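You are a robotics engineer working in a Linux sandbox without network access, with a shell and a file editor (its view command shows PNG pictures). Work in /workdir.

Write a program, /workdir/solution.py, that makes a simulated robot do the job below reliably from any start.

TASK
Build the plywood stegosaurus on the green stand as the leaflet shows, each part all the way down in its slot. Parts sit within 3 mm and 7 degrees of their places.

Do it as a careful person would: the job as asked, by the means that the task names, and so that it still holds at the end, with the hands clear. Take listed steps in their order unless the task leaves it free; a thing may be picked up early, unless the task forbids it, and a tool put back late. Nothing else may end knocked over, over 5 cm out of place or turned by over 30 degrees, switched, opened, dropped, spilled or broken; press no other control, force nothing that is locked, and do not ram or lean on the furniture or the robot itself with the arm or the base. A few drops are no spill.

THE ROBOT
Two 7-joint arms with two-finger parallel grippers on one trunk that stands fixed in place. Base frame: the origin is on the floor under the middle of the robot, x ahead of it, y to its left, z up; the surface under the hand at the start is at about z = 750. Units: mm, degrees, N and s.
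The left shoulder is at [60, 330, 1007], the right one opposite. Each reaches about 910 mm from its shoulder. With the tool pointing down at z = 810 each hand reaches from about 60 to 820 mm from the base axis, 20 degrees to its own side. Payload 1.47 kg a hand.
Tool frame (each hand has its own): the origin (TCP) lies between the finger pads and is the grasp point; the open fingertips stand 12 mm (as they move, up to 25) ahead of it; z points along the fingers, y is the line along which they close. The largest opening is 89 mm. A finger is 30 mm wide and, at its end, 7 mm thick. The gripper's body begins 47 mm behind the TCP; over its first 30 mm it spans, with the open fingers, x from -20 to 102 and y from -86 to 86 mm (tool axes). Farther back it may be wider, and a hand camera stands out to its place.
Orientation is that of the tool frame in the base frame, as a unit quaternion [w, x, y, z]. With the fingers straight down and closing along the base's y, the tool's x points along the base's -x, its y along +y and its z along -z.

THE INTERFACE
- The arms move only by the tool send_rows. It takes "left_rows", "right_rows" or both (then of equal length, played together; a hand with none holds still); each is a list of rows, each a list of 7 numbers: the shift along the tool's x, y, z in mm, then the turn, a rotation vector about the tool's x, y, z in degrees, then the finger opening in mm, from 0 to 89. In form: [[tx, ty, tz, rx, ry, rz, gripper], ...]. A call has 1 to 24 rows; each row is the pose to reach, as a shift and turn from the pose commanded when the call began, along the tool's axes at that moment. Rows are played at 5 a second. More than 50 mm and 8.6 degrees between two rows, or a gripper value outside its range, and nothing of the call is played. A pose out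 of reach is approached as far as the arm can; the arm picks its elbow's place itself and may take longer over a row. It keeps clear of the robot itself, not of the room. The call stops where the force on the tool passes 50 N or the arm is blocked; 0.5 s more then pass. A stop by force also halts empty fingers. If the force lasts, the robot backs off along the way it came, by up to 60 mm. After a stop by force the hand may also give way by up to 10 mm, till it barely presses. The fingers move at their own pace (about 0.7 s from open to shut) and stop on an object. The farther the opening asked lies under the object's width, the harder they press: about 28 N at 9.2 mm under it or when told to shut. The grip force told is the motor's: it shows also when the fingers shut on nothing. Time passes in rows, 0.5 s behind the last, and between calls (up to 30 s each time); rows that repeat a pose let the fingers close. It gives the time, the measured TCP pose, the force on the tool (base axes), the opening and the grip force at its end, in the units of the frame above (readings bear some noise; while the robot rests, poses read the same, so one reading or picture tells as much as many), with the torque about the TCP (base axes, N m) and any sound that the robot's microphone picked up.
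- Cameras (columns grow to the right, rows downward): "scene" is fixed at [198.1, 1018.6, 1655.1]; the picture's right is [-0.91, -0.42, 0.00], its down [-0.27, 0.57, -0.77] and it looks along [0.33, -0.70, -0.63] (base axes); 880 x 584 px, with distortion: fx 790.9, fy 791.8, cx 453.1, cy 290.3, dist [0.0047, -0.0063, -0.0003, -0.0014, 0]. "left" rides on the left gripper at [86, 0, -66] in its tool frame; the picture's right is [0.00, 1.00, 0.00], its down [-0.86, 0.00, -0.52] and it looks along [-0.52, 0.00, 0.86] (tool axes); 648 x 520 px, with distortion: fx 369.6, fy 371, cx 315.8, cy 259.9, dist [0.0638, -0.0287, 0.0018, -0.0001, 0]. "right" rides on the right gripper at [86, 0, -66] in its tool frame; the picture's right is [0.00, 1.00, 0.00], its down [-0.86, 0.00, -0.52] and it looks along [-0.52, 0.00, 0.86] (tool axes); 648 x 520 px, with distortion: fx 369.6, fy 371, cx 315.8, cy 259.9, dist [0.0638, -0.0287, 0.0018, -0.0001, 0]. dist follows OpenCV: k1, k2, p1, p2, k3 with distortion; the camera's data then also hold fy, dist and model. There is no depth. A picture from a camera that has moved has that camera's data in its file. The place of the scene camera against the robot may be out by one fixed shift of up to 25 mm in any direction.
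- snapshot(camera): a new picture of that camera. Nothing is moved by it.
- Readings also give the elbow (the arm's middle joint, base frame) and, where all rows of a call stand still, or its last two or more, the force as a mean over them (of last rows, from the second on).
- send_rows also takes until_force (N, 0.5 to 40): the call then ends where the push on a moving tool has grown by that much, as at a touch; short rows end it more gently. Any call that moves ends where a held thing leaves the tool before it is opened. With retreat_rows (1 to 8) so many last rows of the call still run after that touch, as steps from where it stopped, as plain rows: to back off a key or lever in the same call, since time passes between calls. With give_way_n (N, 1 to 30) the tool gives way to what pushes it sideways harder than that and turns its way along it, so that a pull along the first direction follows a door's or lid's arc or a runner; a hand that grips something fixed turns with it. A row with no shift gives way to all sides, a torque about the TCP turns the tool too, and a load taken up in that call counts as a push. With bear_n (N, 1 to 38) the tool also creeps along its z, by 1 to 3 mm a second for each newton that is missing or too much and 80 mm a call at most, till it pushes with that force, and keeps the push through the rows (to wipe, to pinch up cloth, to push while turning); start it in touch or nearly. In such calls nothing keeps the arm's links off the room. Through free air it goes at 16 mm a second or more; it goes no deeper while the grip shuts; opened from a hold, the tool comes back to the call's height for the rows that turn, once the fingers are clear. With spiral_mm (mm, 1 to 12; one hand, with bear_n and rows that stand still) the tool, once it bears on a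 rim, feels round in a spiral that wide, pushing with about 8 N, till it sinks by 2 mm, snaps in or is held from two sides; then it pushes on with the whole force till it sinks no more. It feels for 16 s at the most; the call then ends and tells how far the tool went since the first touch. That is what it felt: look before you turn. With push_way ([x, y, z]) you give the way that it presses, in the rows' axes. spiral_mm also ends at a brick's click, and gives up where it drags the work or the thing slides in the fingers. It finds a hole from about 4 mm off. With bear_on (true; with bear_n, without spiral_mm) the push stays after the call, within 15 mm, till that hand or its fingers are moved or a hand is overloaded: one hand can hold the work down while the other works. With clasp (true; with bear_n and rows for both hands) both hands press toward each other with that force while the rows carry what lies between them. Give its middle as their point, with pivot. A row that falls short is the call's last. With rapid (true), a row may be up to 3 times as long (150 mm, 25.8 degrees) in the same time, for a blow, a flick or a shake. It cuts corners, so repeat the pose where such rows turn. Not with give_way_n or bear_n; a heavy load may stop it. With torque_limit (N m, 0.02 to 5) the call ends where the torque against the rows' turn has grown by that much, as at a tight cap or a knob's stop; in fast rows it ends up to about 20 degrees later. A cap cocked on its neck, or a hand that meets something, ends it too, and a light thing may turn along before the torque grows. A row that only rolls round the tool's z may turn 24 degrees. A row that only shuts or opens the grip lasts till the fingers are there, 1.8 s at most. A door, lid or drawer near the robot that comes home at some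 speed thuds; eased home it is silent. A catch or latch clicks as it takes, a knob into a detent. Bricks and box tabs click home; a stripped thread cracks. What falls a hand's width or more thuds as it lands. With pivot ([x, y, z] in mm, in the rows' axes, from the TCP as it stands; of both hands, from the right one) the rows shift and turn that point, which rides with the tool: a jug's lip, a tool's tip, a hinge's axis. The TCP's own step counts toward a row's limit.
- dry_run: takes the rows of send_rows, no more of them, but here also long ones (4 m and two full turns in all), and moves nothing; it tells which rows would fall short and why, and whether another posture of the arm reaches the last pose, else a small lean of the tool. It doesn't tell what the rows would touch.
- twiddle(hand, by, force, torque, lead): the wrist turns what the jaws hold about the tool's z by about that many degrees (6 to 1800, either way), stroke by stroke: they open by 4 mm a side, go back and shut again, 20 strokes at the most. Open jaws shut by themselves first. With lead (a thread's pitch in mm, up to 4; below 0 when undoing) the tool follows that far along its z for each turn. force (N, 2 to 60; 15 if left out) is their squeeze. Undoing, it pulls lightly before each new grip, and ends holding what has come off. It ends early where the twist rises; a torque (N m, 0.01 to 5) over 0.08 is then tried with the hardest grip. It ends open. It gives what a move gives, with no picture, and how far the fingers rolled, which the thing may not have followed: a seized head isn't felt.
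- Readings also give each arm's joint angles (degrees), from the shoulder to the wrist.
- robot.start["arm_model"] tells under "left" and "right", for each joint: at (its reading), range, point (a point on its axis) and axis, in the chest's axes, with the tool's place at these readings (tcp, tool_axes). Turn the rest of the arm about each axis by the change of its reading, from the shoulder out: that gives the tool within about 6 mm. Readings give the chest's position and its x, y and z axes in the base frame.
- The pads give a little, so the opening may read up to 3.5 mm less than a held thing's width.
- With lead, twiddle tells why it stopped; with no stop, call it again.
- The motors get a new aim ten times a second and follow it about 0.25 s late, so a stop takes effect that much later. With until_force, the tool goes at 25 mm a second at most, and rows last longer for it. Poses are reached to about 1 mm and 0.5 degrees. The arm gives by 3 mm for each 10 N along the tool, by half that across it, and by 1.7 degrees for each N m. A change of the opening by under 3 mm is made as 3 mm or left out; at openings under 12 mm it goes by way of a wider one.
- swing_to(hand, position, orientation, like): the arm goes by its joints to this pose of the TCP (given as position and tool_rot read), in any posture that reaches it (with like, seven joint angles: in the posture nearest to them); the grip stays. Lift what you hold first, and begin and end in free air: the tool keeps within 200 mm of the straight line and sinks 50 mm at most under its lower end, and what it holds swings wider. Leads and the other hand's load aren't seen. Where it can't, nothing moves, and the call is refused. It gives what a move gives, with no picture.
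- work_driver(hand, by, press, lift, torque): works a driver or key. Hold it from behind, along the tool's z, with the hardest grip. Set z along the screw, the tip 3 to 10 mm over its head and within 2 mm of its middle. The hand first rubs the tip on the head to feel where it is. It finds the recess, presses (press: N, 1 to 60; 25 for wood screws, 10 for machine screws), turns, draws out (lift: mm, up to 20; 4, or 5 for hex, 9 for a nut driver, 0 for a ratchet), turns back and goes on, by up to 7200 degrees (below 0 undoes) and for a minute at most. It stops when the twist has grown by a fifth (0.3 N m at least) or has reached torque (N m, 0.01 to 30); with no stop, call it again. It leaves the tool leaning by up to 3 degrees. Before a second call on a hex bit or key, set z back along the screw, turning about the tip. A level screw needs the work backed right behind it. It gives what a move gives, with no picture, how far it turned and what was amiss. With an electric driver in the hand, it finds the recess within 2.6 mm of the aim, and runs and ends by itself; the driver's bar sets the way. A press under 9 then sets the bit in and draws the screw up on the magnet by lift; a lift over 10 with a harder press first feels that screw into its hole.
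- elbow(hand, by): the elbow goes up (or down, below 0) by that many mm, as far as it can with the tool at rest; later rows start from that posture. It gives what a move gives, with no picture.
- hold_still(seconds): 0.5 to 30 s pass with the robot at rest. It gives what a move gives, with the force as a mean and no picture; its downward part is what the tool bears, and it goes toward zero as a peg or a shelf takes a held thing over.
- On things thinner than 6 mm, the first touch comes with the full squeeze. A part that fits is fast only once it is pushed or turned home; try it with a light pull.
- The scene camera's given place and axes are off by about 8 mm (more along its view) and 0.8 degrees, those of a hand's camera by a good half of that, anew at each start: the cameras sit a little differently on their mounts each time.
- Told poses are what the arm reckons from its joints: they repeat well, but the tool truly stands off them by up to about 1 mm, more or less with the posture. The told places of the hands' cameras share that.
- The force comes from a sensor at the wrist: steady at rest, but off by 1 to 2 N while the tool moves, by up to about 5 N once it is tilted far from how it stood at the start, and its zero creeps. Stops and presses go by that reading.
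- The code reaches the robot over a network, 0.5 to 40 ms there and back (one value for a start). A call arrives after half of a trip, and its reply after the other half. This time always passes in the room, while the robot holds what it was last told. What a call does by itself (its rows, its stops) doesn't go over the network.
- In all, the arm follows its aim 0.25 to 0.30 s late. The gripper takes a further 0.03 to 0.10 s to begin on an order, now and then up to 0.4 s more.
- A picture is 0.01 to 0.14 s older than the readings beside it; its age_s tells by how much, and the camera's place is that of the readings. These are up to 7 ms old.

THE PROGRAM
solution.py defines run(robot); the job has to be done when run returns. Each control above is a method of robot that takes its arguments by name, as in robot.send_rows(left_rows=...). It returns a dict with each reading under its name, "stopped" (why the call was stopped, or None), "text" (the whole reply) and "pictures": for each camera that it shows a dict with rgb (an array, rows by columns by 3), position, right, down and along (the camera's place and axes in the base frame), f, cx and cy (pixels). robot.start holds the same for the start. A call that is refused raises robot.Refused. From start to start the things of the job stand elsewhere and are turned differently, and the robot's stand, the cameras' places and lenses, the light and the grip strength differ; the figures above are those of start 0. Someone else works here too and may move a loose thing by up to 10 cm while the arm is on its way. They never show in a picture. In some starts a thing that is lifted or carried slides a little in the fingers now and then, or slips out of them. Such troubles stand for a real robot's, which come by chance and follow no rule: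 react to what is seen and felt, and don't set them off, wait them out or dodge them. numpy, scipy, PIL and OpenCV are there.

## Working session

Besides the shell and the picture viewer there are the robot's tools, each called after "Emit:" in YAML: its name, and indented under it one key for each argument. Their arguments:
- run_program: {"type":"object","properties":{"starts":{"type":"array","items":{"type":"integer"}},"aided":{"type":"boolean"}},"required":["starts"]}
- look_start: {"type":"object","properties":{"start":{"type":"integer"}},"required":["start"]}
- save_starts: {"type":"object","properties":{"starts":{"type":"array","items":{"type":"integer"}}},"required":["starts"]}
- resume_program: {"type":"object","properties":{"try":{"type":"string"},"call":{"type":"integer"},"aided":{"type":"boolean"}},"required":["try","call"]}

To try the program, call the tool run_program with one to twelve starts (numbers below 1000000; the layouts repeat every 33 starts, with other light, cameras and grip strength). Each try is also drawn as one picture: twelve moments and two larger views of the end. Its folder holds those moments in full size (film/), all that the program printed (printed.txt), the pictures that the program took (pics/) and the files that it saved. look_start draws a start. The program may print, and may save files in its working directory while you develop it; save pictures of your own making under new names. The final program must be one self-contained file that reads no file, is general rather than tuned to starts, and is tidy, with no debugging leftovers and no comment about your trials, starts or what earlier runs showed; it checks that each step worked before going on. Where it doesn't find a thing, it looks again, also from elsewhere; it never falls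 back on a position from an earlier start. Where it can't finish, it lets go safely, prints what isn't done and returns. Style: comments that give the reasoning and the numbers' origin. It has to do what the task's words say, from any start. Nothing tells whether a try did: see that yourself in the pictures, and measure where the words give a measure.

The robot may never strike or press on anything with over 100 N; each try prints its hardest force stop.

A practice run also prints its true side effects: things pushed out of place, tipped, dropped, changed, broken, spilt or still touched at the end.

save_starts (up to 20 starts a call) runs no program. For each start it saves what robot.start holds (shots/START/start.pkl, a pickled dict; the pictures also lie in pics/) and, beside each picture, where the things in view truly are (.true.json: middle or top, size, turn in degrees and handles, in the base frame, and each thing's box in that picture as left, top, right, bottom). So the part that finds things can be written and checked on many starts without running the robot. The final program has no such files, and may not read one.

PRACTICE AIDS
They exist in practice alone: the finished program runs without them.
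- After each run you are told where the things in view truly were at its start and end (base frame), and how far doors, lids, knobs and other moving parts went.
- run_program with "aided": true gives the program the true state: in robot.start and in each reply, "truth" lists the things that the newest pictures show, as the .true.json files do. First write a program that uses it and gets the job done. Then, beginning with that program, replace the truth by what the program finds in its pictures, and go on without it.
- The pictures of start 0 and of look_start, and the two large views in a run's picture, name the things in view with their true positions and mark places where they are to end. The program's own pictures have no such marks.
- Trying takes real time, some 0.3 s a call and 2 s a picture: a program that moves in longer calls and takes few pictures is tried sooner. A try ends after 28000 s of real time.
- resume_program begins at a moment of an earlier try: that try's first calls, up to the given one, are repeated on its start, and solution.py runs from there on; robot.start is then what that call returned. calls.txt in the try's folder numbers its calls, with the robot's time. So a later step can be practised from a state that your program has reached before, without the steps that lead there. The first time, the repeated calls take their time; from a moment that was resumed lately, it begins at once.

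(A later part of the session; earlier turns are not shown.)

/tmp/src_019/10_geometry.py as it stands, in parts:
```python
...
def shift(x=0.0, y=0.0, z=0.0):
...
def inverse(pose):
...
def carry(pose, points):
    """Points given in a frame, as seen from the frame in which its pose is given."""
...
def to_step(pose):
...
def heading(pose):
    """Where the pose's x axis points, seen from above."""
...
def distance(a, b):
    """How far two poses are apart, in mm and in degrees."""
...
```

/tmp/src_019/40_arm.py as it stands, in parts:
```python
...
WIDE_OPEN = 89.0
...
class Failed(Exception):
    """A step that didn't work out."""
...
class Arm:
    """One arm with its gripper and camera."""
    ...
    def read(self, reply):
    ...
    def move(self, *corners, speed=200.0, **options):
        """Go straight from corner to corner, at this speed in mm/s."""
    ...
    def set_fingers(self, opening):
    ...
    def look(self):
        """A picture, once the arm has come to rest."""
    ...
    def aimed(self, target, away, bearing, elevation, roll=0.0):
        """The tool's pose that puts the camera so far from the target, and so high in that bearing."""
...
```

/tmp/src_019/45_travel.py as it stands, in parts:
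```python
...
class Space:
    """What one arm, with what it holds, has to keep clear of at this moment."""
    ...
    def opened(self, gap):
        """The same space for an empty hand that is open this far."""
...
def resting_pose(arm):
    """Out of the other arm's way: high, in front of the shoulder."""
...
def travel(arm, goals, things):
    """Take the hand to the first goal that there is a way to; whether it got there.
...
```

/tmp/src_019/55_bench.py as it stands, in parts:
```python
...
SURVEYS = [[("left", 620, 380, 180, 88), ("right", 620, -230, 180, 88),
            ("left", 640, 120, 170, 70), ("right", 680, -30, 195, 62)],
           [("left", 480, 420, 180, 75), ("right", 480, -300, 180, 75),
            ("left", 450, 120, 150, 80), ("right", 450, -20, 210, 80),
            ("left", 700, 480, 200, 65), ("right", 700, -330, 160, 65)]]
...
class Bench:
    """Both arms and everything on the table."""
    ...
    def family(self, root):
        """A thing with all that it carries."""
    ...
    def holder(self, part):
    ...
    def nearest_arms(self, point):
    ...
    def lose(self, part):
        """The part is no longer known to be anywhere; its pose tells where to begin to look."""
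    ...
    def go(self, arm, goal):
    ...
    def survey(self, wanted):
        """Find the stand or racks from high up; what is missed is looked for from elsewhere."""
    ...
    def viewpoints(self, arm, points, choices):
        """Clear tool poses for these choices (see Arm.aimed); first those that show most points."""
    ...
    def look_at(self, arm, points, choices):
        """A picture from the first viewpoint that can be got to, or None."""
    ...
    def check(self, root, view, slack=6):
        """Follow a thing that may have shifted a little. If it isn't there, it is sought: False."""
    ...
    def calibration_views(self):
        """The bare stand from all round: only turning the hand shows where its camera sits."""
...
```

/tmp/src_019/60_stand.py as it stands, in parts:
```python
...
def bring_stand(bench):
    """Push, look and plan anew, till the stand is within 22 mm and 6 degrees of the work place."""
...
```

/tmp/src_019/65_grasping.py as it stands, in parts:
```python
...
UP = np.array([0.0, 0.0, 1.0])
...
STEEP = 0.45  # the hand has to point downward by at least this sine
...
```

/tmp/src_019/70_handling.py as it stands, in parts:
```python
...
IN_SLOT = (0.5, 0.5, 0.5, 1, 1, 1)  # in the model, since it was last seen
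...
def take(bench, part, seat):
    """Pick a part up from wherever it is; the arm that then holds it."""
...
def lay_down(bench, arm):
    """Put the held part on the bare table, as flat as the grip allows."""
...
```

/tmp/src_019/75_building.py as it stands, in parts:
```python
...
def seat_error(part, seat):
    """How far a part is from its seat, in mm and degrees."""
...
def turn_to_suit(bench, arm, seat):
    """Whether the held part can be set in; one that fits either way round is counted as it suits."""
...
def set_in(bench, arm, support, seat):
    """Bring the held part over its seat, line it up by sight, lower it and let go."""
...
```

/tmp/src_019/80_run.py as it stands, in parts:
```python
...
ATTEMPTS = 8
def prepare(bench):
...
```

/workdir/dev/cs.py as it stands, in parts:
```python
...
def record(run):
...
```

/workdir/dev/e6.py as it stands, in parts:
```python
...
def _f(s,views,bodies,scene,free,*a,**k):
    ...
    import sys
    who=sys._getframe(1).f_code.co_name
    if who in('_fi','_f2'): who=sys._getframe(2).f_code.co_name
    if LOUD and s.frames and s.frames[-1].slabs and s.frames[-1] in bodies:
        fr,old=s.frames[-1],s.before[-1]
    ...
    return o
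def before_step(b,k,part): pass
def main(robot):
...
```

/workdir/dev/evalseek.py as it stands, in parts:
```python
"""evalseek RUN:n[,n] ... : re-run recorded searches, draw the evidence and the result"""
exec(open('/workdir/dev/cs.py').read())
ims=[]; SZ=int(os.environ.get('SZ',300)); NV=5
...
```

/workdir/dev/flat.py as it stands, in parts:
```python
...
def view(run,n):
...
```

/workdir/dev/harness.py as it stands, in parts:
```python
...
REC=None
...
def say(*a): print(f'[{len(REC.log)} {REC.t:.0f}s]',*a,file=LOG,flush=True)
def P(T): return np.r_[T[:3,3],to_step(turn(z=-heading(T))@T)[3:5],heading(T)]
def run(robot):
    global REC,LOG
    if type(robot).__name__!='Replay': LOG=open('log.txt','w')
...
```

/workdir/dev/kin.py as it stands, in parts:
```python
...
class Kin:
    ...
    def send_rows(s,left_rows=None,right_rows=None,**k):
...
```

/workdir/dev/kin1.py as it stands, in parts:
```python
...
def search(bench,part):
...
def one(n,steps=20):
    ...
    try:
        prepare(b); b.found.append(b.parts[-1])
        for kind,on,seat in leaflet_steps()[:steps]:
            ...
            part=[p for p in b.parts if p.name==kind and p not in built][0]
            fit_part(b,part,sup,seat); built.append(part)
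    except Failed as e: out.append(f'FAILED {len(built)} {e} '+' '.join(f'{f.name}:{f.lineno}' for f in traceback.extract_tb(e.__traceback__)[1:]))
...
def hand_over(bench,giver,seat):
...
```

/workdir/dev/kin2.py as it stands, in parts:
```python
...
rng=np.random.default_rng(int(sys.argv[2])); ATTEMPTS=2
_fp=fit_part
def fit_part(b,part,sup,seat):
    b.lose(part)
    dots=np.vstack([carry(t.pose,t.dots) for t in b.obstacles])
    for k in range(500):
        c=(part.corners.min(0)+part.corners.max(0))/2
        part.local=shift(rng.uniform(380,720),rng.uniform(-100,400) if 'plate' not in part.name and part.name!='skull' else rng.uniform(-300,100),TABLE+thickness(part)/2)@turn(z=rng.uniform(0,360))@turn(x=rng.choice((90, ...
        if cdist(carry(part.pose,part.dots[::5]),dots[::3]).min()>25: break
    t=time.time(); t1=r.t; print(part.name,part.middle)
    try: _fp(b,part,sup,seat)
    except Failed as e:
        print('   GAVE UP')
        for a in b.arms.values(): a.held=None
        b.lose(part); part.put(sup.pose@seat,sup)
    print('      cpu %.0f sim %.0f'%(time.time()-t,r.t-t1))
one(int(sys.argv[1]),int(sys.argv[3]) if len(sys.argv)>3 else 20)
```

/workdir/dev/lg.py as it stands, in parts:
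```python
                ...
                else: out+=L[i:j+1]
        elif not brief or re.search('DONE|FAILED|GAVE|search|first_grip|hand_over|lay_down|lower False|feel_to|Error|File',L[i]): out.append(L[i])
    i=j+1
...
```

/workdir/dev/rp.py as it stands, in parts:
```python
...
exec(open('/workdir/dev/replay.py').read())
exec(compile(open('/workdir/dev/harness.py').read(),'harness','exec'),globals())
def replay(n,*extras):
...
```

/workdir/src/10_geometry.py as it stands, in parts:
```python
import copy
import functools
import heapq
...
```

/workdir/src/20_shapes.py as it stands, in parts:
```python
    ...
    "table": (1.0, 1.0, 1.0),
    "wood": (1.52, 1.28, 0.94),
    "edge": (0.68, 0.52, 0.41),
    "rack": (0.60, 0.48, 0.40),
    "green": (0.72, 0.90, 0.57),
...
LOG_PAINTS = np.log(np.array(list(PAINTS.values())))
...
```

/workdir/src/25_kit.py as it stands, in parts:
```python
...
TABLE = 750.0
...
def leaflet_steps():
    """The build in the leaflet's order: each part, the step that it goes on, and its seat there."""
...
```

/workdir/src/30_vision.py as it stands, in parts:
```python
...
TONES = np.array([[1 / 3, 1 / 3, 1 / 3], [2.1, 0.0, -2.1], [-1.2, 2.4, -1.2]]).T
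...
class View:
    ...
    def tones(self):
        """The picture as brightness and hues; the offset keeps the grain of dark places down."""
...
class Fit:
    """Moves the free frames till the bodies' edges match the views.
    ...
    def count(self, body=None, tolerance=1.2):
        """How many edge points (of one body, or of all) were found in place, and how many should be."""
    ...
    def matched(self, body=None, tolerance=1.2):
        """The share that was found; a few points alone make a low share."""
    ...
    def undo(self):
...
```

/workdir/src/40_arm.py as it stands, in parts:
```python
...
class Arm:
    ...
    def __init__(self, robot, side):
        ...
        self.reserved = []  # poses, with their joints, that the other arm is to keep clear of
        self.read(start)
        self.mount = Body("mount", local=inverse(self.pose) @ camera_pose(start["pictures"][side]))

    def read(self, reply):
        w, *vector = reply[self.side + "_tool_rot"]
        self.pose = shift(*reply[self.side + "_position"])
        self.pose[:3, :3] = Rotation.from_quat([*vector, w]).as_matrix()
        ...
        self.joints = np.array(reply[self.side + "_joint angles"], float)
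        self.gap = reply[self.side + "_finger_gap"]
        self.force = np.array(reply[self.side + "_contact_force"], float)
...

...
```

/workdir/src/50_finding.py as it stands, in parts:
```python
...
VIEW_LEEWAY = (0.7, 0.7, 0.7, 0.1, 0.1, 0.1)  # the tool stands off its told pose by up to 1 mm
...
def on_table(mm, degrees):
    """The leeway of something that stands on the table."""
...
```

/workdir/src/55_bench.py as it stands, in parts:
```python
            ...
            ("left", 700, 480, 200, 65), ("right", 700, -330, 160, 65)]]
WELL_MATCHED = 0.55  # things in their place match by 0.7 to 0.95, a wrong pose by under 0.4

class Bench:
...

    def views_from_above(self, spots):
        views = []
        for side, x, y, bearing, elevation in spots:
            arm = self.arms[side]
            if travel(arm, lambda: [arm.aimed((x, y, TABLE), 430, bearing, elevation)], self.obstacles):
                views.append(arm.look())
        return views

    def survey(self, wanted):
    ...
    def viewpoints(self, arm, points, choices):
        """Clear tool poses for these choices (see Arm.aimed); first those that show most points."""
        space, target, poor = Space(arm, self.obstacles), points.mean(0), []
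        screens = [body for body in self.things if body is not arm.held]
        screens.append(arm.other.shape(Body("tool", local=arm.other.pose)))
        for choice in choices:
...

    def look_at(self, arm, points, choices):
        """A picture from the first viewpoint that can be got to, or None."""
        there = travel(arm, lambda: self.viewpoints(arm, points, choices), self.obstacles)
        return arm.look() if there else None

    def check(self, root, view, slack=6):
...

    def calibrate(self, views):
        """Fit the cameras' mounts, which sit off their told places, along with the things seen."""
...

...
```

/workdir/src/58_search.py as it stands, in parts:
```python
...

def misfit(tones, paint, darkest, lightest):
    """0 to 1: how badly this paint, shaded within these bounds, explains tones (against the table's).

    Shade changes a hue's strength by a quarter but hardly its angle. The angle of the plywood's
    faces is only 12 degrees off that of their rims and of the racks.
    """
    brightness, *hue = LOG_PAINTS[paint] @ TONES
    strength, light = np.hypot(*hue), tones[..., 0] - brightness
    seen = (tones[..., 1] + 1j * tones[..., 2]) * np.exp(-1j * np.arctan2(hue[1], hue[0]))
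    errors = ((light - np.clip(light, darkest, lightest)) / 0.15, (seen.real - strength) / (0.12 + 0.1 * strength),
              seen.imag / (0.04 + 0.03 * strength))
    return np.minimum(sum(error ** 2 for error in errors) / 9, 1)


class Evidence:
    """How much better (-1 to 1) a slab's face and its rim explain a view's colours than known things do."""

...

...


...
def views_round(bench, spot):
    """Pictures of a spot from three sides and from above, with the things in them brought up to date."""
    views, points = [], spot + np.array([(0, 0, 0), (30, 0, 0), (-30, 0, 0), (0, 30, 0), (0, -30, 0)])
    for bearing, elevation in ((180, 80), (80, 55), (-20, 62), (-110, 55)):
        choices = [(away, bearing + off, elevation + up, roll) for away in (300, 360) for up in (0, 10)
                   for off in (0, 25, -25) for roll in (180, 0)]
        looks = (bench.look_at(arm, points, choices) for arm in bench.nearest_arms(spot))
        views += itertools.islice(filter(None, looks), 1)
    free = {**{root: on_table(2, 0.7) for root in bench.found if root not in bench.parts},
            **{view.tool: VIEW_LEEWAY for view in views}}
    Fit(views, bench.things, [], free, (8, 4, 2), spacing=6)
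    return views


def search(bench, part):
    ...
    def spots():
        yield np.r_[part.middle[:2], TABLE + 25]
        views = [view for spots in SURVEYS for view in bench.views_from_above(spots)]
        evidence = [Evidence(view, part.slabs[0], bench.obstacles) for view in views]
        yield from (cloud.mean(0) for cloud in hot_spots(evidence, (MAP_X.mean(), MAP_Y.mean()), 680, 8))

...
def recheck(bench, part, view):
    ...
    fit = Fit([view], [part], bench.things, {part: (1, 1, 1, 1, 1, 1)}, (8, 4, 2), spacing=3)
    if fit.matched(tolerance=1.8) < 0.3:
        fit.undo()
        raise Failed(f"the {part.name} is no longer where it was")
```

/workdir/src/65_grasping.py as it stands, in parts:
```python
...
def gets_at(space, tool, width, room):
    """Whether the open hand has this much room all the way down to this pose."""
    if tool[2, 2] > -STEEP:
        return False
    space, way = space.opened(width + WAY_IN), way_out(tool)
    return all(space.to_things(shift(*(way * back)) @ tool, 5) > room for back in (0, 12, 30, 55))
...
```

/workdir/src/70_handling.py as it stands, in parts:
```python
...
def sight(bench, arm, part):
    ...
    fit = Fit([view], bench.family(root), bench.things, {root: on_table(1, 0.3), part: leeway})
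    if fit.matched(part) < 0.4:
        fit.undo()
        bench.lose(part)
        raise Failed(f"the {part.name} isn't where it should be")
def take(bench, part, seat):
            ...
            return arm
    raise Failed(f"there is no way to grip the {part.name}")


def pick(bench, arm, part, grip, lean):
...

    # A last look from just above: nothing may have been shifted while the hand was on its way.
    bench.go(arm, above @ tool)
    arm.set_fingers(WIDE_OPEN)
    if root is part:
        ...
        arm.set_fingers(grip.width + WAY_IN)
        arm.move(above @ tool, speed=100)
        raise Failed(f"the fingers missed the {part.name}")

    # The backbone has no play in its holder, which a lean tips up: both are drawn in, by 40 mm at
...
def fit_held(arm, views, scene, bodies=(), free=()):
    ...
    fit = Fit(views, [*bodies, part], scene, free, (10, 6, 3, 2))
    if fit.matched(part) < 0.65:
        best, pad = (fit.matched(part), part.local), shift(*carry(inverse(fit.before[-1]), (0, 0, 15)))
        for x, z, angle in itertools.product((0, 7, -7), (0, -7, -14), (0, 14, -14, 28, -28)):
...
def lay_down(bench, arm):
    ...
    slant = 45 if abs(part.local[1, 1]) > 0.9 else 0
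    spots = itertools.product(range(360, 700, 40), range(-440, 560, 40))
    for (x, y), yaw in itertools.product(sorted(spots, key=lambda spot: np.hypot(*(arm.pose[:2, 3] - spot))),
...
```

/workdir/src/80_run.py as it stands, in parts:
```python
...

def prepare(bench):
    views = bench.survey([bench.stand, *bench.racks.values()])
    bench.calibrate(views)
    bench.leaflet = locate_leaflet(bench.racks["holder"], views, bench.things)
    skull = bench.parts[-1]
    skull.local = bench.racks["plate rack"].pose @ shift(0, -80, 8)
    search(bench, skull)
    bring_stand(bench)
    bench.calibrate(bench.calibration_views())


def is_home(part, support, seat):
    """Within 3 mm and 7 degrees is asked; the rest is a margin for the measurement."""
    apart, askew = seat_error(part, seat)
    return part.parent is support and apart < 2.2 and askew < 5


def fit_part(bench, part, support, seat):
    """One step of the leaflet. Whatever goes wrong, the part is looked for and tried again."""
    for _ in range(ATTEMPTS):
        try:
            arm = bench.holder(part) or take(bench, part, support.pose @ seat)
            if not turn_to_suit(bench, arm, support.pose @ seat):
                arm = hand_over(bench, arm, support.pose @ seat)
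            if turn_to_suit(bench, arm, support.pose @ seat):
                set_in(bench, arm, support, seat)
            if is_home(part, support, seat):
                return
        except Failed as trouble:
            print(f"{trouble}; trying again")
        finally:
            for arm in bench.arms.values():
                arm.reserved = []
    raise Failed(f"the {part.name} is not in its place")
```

View /workdir/pics/b.png

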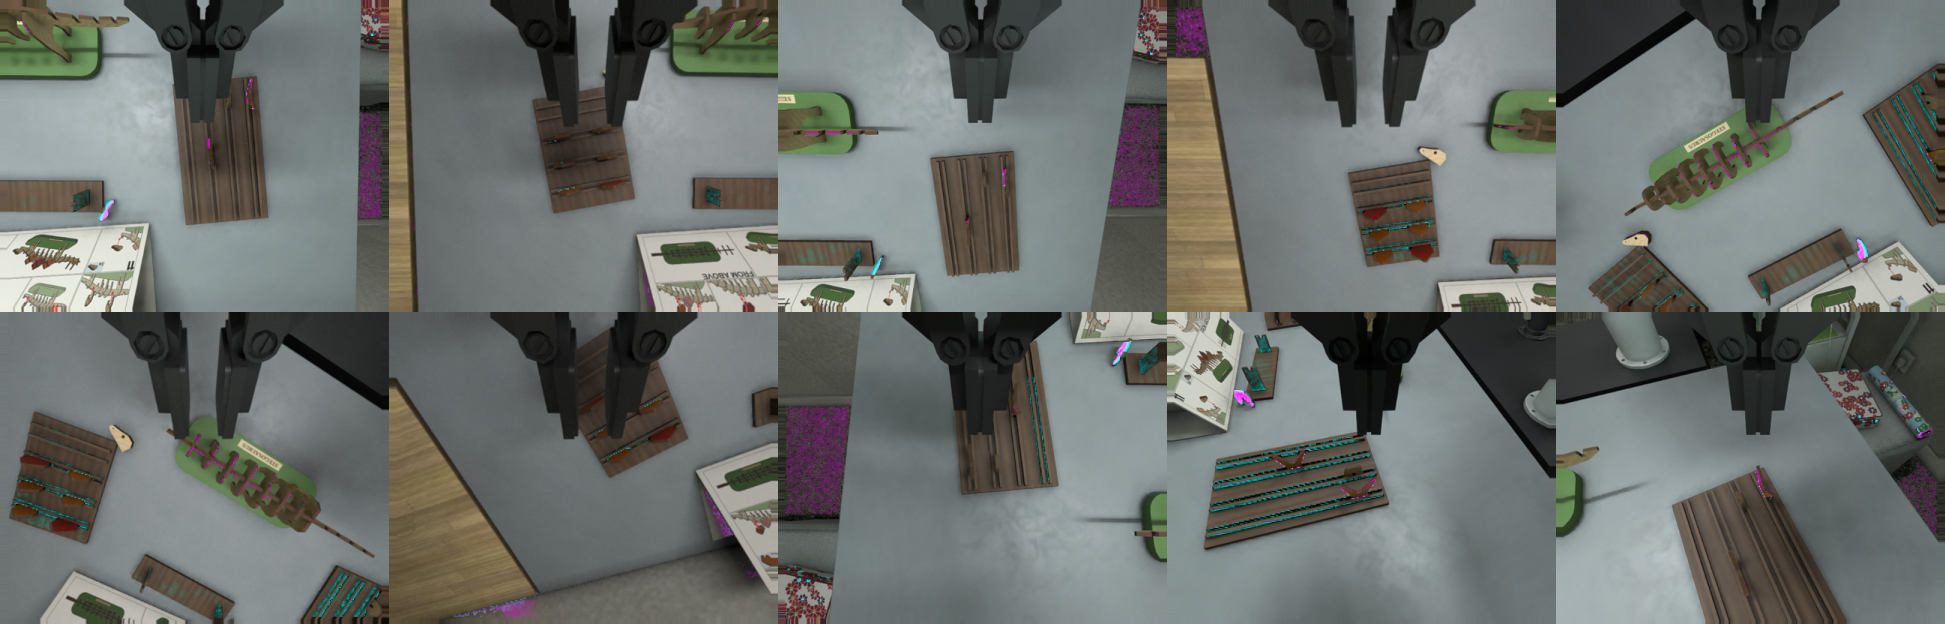

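```bash
cd /workdir && python3 - <<'E'
exec(open('/workdir/dev/cs.py').read())
start,log,pics=record('019_start7')
for n,side in ((174,'left'),(646,'left'),(1266,'right')):
    for k in range(n-4,n+1):
        nm,kw,o=log[k-1]
        if isinstance(o,dict) and 't' in o: print(k,nm,o['t'],o[side+'_position'],o[side+'_finger_gap'],len(kw.get(side+'_rows',[])),str(o.get('stopped'))[:110],[v for a,v in o.items() if 'sound' in a])
    print(log[n-1][2]['text'][:300].replace('\n',' | '))
E
```

```text
170 send_rows 230.1 [703.9, 408.9, 876.2] 4.8 2 None []
171 send_rows 231.1 [703.9, 409.0, 876.2] 4.8 0 None []
172 swing_to 234.8 [704.0, 409.0, 876.2] 4.8 0 None []
173 send_rows 235.5 [704.0, 409.0, 876.2] 4.8 0 None []
174 send_rows 238.3 [552.9, 213.0, 1048.7] 0.0 20 stopped in row 11 (left hand): the held thing left the tool; the commanded pose is now the measured one []
t: 238.3 | left_position: [552.9, 213.0, 1048.7] | left_tool_rot: [-0.001, 1.0, 0.019, 0.003] | left_contact_force: [-0.3, 0.4, -0.5] | left_wrist_torque: [-0.04, -0.05, 0.0] | left_finger_gap: 0.0 | left_gripper_force: 20.2 | left_joint angles: [8.6, 5.1, 5.1, 97.5, -0.7, 77.2, 16.1] | left_elbow: [137.0, 314.1, 1
642 send_rows 877.3 [541.2, 394.9, 825.9] 19.6 1 None []
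643 send_rows 879.3 [541.1, 395.4, 793.5] 19.6 7 None []
644 send_rows 880.2 [541.0, 395.2, 793.4] 5.3 1 None []
645 send_rows 881.1 [541.0, 395.1, 809.8] 5.3 2 None []
646 send_rows 884.3 [436.9, 176.8, 968.2] 0.0 13 stopped in row 13 (left hand): the held thing left the tool; the commanded pose is now the measured one []
t: 884.3 | left_position: [436.9, 176.8, 968.2] | left_tool_rot: [0.002, 1.0, -0.01, 0.005] | left_contact_force: [-0.3, 0.0, 0.0] | left_wrist_torque: [-0.01, -0.01, 0.01] | left_finger_gap: 0.0 | left_gripper_force: 22.5 | left_joint angles: [8.0, -12.6, 13.3, 129.9, 3.2, 61.9, 18.3] | left_elbow: [44.3, 320.3, 1
1262 send_rows 1670.0 [672.4, -186.2, 839.5] 20.4 1 None []
1263 send_rows 1671.8 [670.1, -186.2, 810.8] 20.4 6 None []
1264 send_rows 1672.7 [670.2, -186.1, 811.0] 4.8 1 None []
1265 send_rows 1673.7 [671.6, -185.9, 825.4] 4.8 2 None []
1266 send_rows 1675.1 [671.5, -187.0, 965.7] 0.0 15 stopped in row 5 (right hand): the held thing left the tool; the commanded pose is now the measured one []
t: 1675.1 | left_position: [418.9, 258.2, 929.9] | left_tool_rot: [0.0, 1.0, -0.007, -0.004] | left_contact_force: [-0.4, 0.2, -0.6] | left_wrist_torque: [-0.03, -0.08, -0.01] | left_finger_gap: 13.9 | left_gripper_force: 0.1 | left_joint angles: [3.1, -17.2, 7.8, 140.7, 2.9, 56.9, 8.1] | left_elbow: [22.0, 325.0, 
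```

```bash
cd /workdir && python3 - <<'E'
def edit(f,*pairs):
    s=open(f'/workdir/src/{f}.py').read()
    for a,b in pairs:
        assert s.count(a)==1,(f,a,s.count(a)); s=s.replace(a,b)
    open(f'/workdir/src/{f}.py','w').write(s)
open('/workdir/dev/ed.py','w').write('''def edit(f,*pairs):
    s=open(f'/workdir/src/{f}.py').read()
    for a,b in pairs:
        assert s.count(a)==1,(f,a,s.count(a)); s=s.replace(a,b)
    open(f'/workdir/src/{f}.py','w').write(s)
def swap(f,start,end,new):
    s=open(f'/workdir/src/{f}.py').read(); a=s.index(start); b=s.index(end,a+1) if end else len(s)
    open(f'/workdir/src/{f}.py','w').write(s[:a]+new+s[b:])
''')
exec(open('/workdir/dev/ed.py').read())
edit('20_shapes',('(1.52, 1.28, 0.94)','(1.49, 1.28, 0.96)'),('(0.60, 0.48, 0.40)','(0.59, 0.48, 0.40)'))
swap('58_search','def misfit(','class Evidence','''def misfit(tones, paint, darkest, lightest):
    """0 to 1: how badly this paint, shaded within these bounds, explains tones (against the table's).

    Shade deepens a hue by up to a third but hardly changes its angle. The angle of the plywood's
    faces is only 12 degrees off that of their rims and of the racks.
    """
    brightness, *hue = LOG_PAINTS[paint] @ TONES
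    strength, light = np.hypot(*hue), tones[..., 0] - brightness
    off = (tones[..., 1] + 1j * tones[..., 2]) * np.exp(-1j * np.arctan2(hue[1], hue[0])) - strength
    errors = ((light - np.clip(light, darkest, lightest)) / 0.15,
              (off.real - np.clip(off.real, 0, np.clip(-0.5 * light, 0, 0.35))) / (0.1 + 0.1 * strength),
              off.imag / (0.04 + 0.03 * strength))
    return np.minimum(sum(error ** 2 for error in errors) / 9, 1)


''')
edit('58_search',('''    """Pictures of a spot from three sides and from above, with the things in them brought up to date."""''','''    """Pictures of a spot from above and, low enough to show upright faces, from four sides."""'''),
('''    for bearing, elevation in ((180, 80), (80, 55), (-20, 62), (-110, 55)):
        choices = [(away, bearing + off, elevation + up, roll) for away in (300, 360) for up in (0, 10)
                   for off in (0, 25, -25) for roll in (180, 0)]''','''    for bearing, elevation in ((180, 80), (135, 42), (45, 48), (-45, 48), (-135, 42)):
        choices = [(away, bearing + off, min(elevation + up, 90), roll) for roll in (180, 0) for up in (0, 12, 24)
                   for away in (290, 360) for off in (0, 25, -25)]'''),
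('''    free = {**{root: on_table(2, 0.7) for root in bench.found if root not in bench.parts},
            **{view.tool: VIEW_LEEWAY for view in views}}
    Fit(views, bench.things, [], free, (8, 4, 2), spacing=6)
    return views
''','''    bench.update(views)
    return views
'''),
('''        views = [view for spots in SURVEYS for view in bench.views_from_above(spots)]
''','''        views = [view for spots in SURVEYS for view in bench.views_from_above(spots)]
        bench.update(views)
'''),
('''    if fit.matched(tolerance=1.8) < 0.3:
        fit.undo()
        raise''','''    # A rim has the racks' colour, so from above little may show of a part that stands on one.
    if fit.matched(tolerance=1.8) < 0.4:
        fit.undo()
    if fit.matched(tolerance=1.8) < 0.2 and fit.count()[1] > 40:
        raise'''))
edit('55_bench',('''WELL_MATCHED = 0.55  # things in their place match by 0.7 to 0.95, a wrong pose by under 0.4''','''WELL_MATCHED = 0.5  # things in their place match by 0.6 to 0.95, a wrong pose by under 0.4'''),
('''    def views_from_above(self, spots):
        views = []
        for side, x, y, bearing, elevation in spots:
            arm = self.arms[side]
            if travel(arm, lambda: [arm.aimed((x, y, TABLE), 430, bearing, elevation)], self.obstacles):
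                views.append(arm.look())
        return views
''','''    def view_from(self, arm, poses):
        """A picture from the first of these poses that can be got to, or None. Shut fingers hide much."""
        if not travel(arm, poses, self.obstacles):
            return None
        arm.set_fingers(arm.opening if arm.held else WIDE_OPEN)
        return arm.look()

    def views_from_above(self, spots):
        views = []
        for side, x, y, bearing, elevation in spots:
            arm = self.arms[side]
            views.append(self.view_from(arm, lambda: [arm.aimed((x, y, TABLE), 430, bearing, elevation)]))
        return [view for view in views if view]
'''),
('''        space, target, poor = Space(arm, self.obstacles), points.mean(0), []
''','''        space, target, poor = Space(arm, self.obstacles), points.mean(0), []
        space = space if arm.held else space.opened(WIDE_OPEN)
'''),
('''        """A picture from the first viewpoint that can be got to, or None."""
        there = travel(arm, lambda: self.viewpoints(arm, points, choices), self.obstacles)
        return arm.look() if there else None
''','''        return self.view_from(arm, lambda: self.viewpoints(arm, points, choices))
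'''),
('''    def calibrate(self, views):''','''    def update(self, views):
        """Bring the stand and the racks up to date, which shift by a little as they are worked on."""
        free = {root: on_table(2, 0.7) for root in self.found if root not in self.parts}
        free.update({view.tool: VIEW_LEEWAY for view in views})
        Fit(views, self.things, [], free, (8, 4, 2), spacing=6)

    def calibrate(self, views):'''))
edit('40_arm',('''        self.read(start)
''','''        self.tried = []  # poses at which it has gone for the present part, to try others next
        self.read(start)
'''))
edit('65_grasping',('''    if tool[2, 2] > -STEEP:
        return False
''','''    if tool[2, 2] > -STEEP or any(np.less(distance(tool, old), (6, 12)).all() for old in space.arm.tried):
        return False
'''))
edit('70_handling',('''    if fit.matched(part) < 0.4:
        fit.undo()
        bench.lose(part)''','''    if fit.matched(part) < 0.3:
        fit.undo()
        bench.lose(part)'''),
('''    raise Failed(f"there is no way to grip the {part.name}")
''','''    for arm in arms:
        arm.tried = []
    raise Failed(f"there is no way to grip the {part.name}")
'''),
('''    # A last look from just above: nothing may have been shifted while the hand was on its way.
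''','''    # A last look from just above: nothing may have been shifted while the hand was on its way.
    arm.tried.append(tool)
'''),
('''        arm.move(above @ tool, speed=100)
        raise Failed(f"the fingers missed''','''        arm.move(above @ tool, speed=100)
        bench.lose(part)
        raise Failed(f"the fingers missed'''),
('''    if fit.matched(part) < 0.65:
        best, pad = (fit.matched(part), part.local),''','''    if fit.matched(part) < 0.55:
        best, pad = (fit.matched(part) + 0.1, part.local),'''),
("itertools.product(range(360, 700, 40), range(-440, 560, 40))","itertools.product(range(360, 700, 40), range(-360, 480, 40))"))
swap('80_run','def prepare(',None,'''def prepare(bench):
    """Find everything, and bring the stand to where both hands can work on it."""
    views = bench.survey([bench.stand, *bench.racks.values()])
    bench.calibrate(views)
    bench.leaflet = locate_leaflet(bench.racks["holder"], views, bench.things)
    bench.parts[-1].local = bench.racks["plate rack"].pose @ shift(0, -80, 8)
    with contextlib.suppress(Failed):  # for now the skull is only sought to keep clear of it
        search(bench, bench.parts[-1])
    bring_stand(bench)
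    bench.calibrate(bench.calibration_views())


def assign(bench):
    """The leaflet's steps, each as a part of the kit, the body that it goes on and its seat there."""
    spare, steps = list(bench.parts), []
    for kind, on, seat in leaflet_steps():
        part = next(part for part in spare if part.name == kind)
        spare.remove(part)
        steps.append((part, bench.stand if on is None else steps[on][0], seat))
    return steps


def is_home(part, support, seat):
    """Within 3 mm and 7 degrees is asked; the rest is a margin for the measurement."""
    apart, askew = seat_error(part, seat)
    return part.parent is support and apart < 2.2 and askew < 5.5


def fit_part(bench, part, support, seat):
    """One step of the leaflet. Whatever goes wrong, the part is looked for and tried again."""
    for arm in bench.arms.values():
        arm.tried = []
    held_for = 0
    for _ in range(ATTEMPTS):
        try:
            held_for = held_for + 1 if bench.holder(part) else 0
            if held_for > 3:  # three tries with this grip have failed
                lay_down(bench, bench.holder(part))
            arm = bench.holder(part) or take(bench, part, support.pose @ seat)
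            if not turn_to_suit(bench, arm, support.pose @ seat):
                arm = hand_over(bench, arm, support.pose @ seat)
            if turn_to_suit(bench, arm, support.pose @ seat):
                set_in(bench, arm, support, seat)
            if is_home(part, support, seat):
                return
        except Failed as trouble:
            print(f"{trouble}; trying again")
        finally:
            for arm in bench.arms.values():
                arm.reserved = []
    raise Failed(f"the {part.name} can't be got into its place")


def inspect(bench):
    """Measure the whole model from its four corners; a part that doesn't show there is lost."""
    stand, views = bench.stand, []
    for x, bearing in ((-110, 125), (-110, -125), (70, 55), (70, -55)):
        points = carry(stand.pose, [(x + along, 0, 110) for along in (-70, 0, 70)])
        choices = [(away, heading(stand.pose) + bearing + off, elevation, 180)
                   for elevation in (35, 45, 55) for away in (300, 260) for off in (0, 15, -15, 30, -30)]
        looks = (bench.look_at(arm, points, choices) for arm in bench.nearest_arms(points[1]))
        views += itertools.islice(filter(None, looks), 1)
    if not bench.check(stand, views[-1] if views else None):
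        return inspect(bench)
    parts = bench.family(stand)[1:]
    free = {stand: on_table(2, 0.5), **{view.tool: VIEW_LEEWAY for view in views}, **dict.fromkeys(parts, IN_SLOT)}
    fit = Fit(views, bench.family(stand), bench.things, free, (6, 3, 2))
    for part in parts:
        if fit.count(part)[1] > 30 and fit.matched(part) < 0.3:
            bench.lose(part)


def withdraw(bench):
    """Lay down what is still held, and take both hands well away from the model."""
    for arm in bench.arms.values():
        with contextlib.suppress(Failed):
            if arm.held:
                lay_down(bench, arm)
        with contextlib.suppress(Failed):
            bench.go(arm, resting_pose(arm))


def run(robot):
    bench = Bench(robot)
    steps = assign(bench)
    try:
        prepare(bench)
        for _ in range(3):
            for step in steps:
                if not is_home(*step):
                    fit_part(bench, *step)
            inspect(bench)
            if all(is_home(*step) for step in steps):
                break
    except (Failed, robot.Refused) as trouble:
        print(f"Giving up: {trouble}")
    withdraw(bench)
    missing = [part.name for part, support, seat in steps if not is_home(part, support, seat)]
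    print(f"Not in place: {', '.join(missing)}" if missing else "The stegosaurus is built.")
''')
edit('10_geometry',('import copy\n','import contextlib\nimport copy\n'))
s=open('/workdir/dev/harness.py').read()
s=s.replace("def run(robot):","job=run\ndef run(robot):")
open('/workdir/dev/harness.py','w').write(s)
s=open('/workdir/dev/e6.py').read()
s=s[:s.index('def before_step')]+'''_fp=fit_part
SKIP=False
def before_step(b,part): pass
def fit_part(b,part,sup,seat):
    say('STEP',part.name); before_step(b,part)
    try: _fp(b,part,sup,seat)
    except Failed as e:
        say('GAVE UP',e)
        if not SKIP or part.name in('hind leg','foreleg','backbone','long rib','short rib'): raise
        if b.holder(part): lay_down(b,b.holder(part))
        GIVEN.append(part); return
    say('DONE',part.name,to_step(inverse(seat)@part.local),P(part.pose))
GIVEN=[]
_ih=is_home
def is_home(p,s,t): return p in GIVEN or _ih(p,s,t)
_in=inspect
def inspect(b):
    _in(b); say('INSPECT',' '.join('%.1f/%.1f'%seat_error(p,t) for p,s,t in STEPS))
_as=assign
def assign(b):
    global STEPS
    STEPS=_as(b); return STEPS
_print=print
def print(*a,**k):
    if k or not str(a[0]).endswith('trying again'): _print(*a,**k)
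    else: say('TROUBLE',*a)
def main(robot):
    global LOUD
    LOUD=True; job(robot)
    if GIVEN: _print('given up',[p.name for p in GIVEN])
'''
s=s.replace("if who in('_fi','_f2'): who=sys._getframe(2).f_code.co_name","if who in('_fi','_f2'): who=sys._getframe(2).f_code.co_name").replace("if LOUD and s.frames","if LOUD and who not in('locate','locate_leaflet') and s.frames")
open('/workdir/dev/e6.py','w').write(s)
open('/workdir/dev/e7.py','w').write('''

# ---- dev experiment: let parts go on purpose on their way, to practise the recovery
SKIP=True; ATTEMPTS=5
DROP={'rows':None}; RNG=None
def before_step(b,part):
    global RNG
    RNG=RNG or np.random.default_rng(int(abs(REC.start['left_position'][0])*10)+SEED)
    DROP['rows']=RNG.uniform(0.1,1) if RNG.random()<CHANCE else None
_play=Arm.play
def _pl(s,poses,**o):
    if s.held and DROP['rows'] and len(poses)>6 and not o:
        poses=poses[:24]; k=int(DROP['rows']*len(poses)); DROP['rows']=None; poses=poses[:k+3]; back=inverse(s.pose); w=s.gap+14
        rows=[[*map(float,to_step(back@p)),float(0 if i<k else w)] for i,p in enumerate(poses)]
        s.read(s.robot.send_rows(**{s.side+'_rows':rows})); say('DROP',s.held.name,s.held.middle); s.opening=w; s.set_fingers(0)
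    return _play(s,poses,**o)
Arm.play=_pl
SEED=0; CHANCE=0.45
''')
E
sed -i "s/DONE|FAILED|GAVE/DONE|DROP|INSPECT|FAILED|GAVE/" dev/lg.py
sed -i "s/prepare(b); b.found.append(b.parts\[-1\])/prepare(b)/; s/fit_part(b,part,sup,seat); built.append(part)/fit_part(b,part,sup,seat); built.append(part)\n        inspect(b); withdraw(b)/" dev/kin1.py
export OMP_NUM_THREADS=1; python3 dev/kin1.py 2 6; python3 dev/evalseek.py 019_start0:29 019_start2:30 019_start7:387,593;  dev/build.sh dev/harness.py dev/dump.py dev/e6.py dev/e7.py
```

```text
2 [] 727 200 1092s sim, 18s cpu
6 ['backbone lean 8'] 706 198 1078s sim, 19s cpu
019_start0 29 skull True m 0.82 [ 533.13 -257.9   769.77] [ 0.99 -0.15  0.01] 5.0s
019_start2 30 skull True m 0.86 [ 492.44 -206.16  769.78] [ 0.93  0.37 -0.01] 4.4s
019_start7 387 plain rib True m 0.97 [584.9   95.85 752.68] [ 0.    0.01 -1.  ] 4.3s
019_start7 593 wide ring True m 0.86 [616.41 361.45 777.74] [-0.08  1.    0.  ] 4.4s
2455 solution.py
```

```bash
cd /workdir && ls && ls dev src && wc -l src/* solution.py && cat dev/build.sh && cat dev/e7.py && cat dev/e6.py
```

```text
dev
log.txt
pics
rec.pkl
runs
shots
solution.py
src
start0
dev:
base0.py
base1.py
bb.py
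bb2.py
build.sh
calib0.py
cam.py
colstat.py
cs.py
dump.py
e1.py
e2.py
e3.py
e4.py
e5.py
e6.py
e7.py
ed.py
evalfit.py
evalseek.py
flat.py
flat2.py
flatposes.pkl
gripsim.py
h1.py
harness.py
kd.py
kin.py
kin1.py
kin2.py
layouts.pkl
layouts.py
leaf.py
leaf2.py
lg.py
lib.py
mkcases.py
mont.py
mount0.pkl
pr.py
pr2.py
pushsim.py
rect.py
replay.py
rk.py
rp.py
shapefit.py
sk.py
surv.py
t1.py

src:
10_geometry.py
20_shapes.py
25_kit.py
30_vision.py
40_arm.py
45_travel.py
50_finding.py
55_bench.py
58_search.py
60_stand.py
65_grasping.py
70_handling.py
75_building.py
80_run.py
    79 src/10_geometry.py
   177 src/20_shapes.py
   170 src/25_kit.py
   246 src/30_vision.py
   201 src/40_arm.py
   186 src/45_travel.py
   100 src/50_finding.py
   142 src/55_bench.py
   173 src/58_search.py
   135 src/60_stand.py
   240 src/65_grasping.py
   217 src/70_handling.py
   116 src/75_building.py
   108 src/80_run.py
  2455 solution.py
  4745 total
#!/bin/bash
# usage: build.sh [extra files...]
cd /workdir; cat src/[0-9]*.py "$@" > solution.py; python3 -m py_compile solution.py && wc -l solution.py; rm -rf __pycache__


# ---- dev experiment: let parts go on purpose on their way, to practise the recovery
SKIP=True; ATTEMPTS=5
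DROP={'rows':None}; RNG=None
def before_step(b,part):
    global RNG
    RNG=RNG or np.random.default_rng(int(abs(REC.start['left_position'][0])*10)+SEED)
    DROP['rows']=RNG.uniform(0.1,1) if RNG.random()<CHANCE else None
_play=Arm.play
def _pl(s,poses,**o):
    if s.held and DROP['rows'] and len(poses)>6 and not o:
        poses=poses[:24]; k=int(DROP['rows']*len(poses)); DROP['rows']=None; poses=poses[:k+3]; back=inverse(s.pose); w=s.gap+14
        rows=[[*map(float,to_step(back@p)),float(0 if i<k else w)] for i,p in enumerate(poses)]
        s.read(s.robot.send_rows(**{s.side+'_rows':rows})); say('DROP',s.held.name,s.held.middle); s.opening=w; s.set_fingers(0)
    return _play(s,poses,**o)
Arm.play=_pl
SEED=0; CHANCE=0.45


# ---- dev experiment: the whole job with logging
_F=Fit.__init__
LOUD=False
def _f(s,views,bodies,scene,free,*a,**k):
    _F(s,views,bodies,scene,free,*a,**k)
    import sys
    who=sys._getframe(1).f_code.co_name
    if who in('_fi','_f2'): who=sys._getframe(2).f_code.co_name
    if LOUD and who not in('locate','locate_leaflet') and s.frames and s.frames[-1].slabs and s.frames[-1] in bodies:
        fr,old=s.frames[-1],s.before[-1]
        if who=='check' and s.matched(tolerance=1.8)>0.7 and np.abs(to_step(inverse(old)@fr.local)).max()<1.5: return
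        say('    fit',who,len(views),fr.name,to_step(inverse(old)@fr.local) if who!='seek' else P(fr.pose),'m %.2f n%d'%(s.matched(fr),s.count(fr)[1]))
Fit.__init__=_f
def logged(name,show=lambda *a:''):
    f=globals()[name]
    def g(*a,**k):
        c=time.process_time()
        try: out=f(*a,**k)
        except Failed as e: say(' ',name,'FAILED',e); raise
        say(' ',name,show(out,*a),'cpu %.1f'%(time.process_time()-c)); return out
    globals()[name]=g
G=lambda o: o and f'{o[0].tips[:3,3]} z{o[0].tips[:3,2]} x{o[0].tips[:3,0]} w{o[0].width:.0f} lean {o[1]}'
logged('search',lambda o,b,p: f'{p.name} {P(p.pose)} n {p.pose[:3,1]} mid {p.middle}')
logged('direct_grip',lambda o,b,a,*r: f'{a.side} {G(o)}'); logged('first_grip',lambda o,b,a,*r: f'{a.side} {G(o)}')
logged('pick',lambda o,b,a,*r: f'gap {a.gap}'); logged('hand_over',lambda o,*r: f'{o.side} {o.gap}'); logged('lay_down'); logged('set_in'); logged('sight')
logged('lower',lambda o,a,over,h,e: f'{o} h {h} {to_step(inverse(over(0)@a.held.local)@a.held.pose)} F {a.force} {a.stopped}')
_ft=feel_to
def feel_to(a,g,f):
    o=_ft(a,g,f)
    if o>1.2: say('  feel_to short',o,a.force)
    return o
_fp=fit_part
SKIP=False
def before_step(b,part): pass
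def fit_part(b,part,sup,seat):
    say('STEP',part.name); before_step(b,part)
    try: _fp(b,part,sup,seat)
    except Failed as e:
        say('GAVE UP',e)
        if not SKIP or part.name in('hind leg','foreleg','backbone','long rib','short rib'): raise
        if b.holder(part): lay_down(b,b.holder(part))
        GIVEN.append(part); return
    say('DONE',part.name,to_step(inverse(seat)@part.local),P(part.pose))
GIVEN=[]
_ih=is_home
def is_home(p,s,t): return p in GIVEN or _ih(p,s,t)
_in=inspect
def inspect(b):
    _in(b); say('INSPECT',' '.join('%.1f/%.1f'%seat_error(p,t) for p,s,t in STEPS))
_as=assign
def assign(b):
    global STEPS
    STEPS=_as(b); return STEPS
_print=print
def print(*a,**k):
    if k or not str(a[0]).endswith('trying again'): _print(*a,**k)
    else: say('TROUBLE',*a)
def main(robot):
    global LOUD
    LOUD=True; job(robot)
    if GIVEN: _print('given up',[p.name for p in GIVEN])
```

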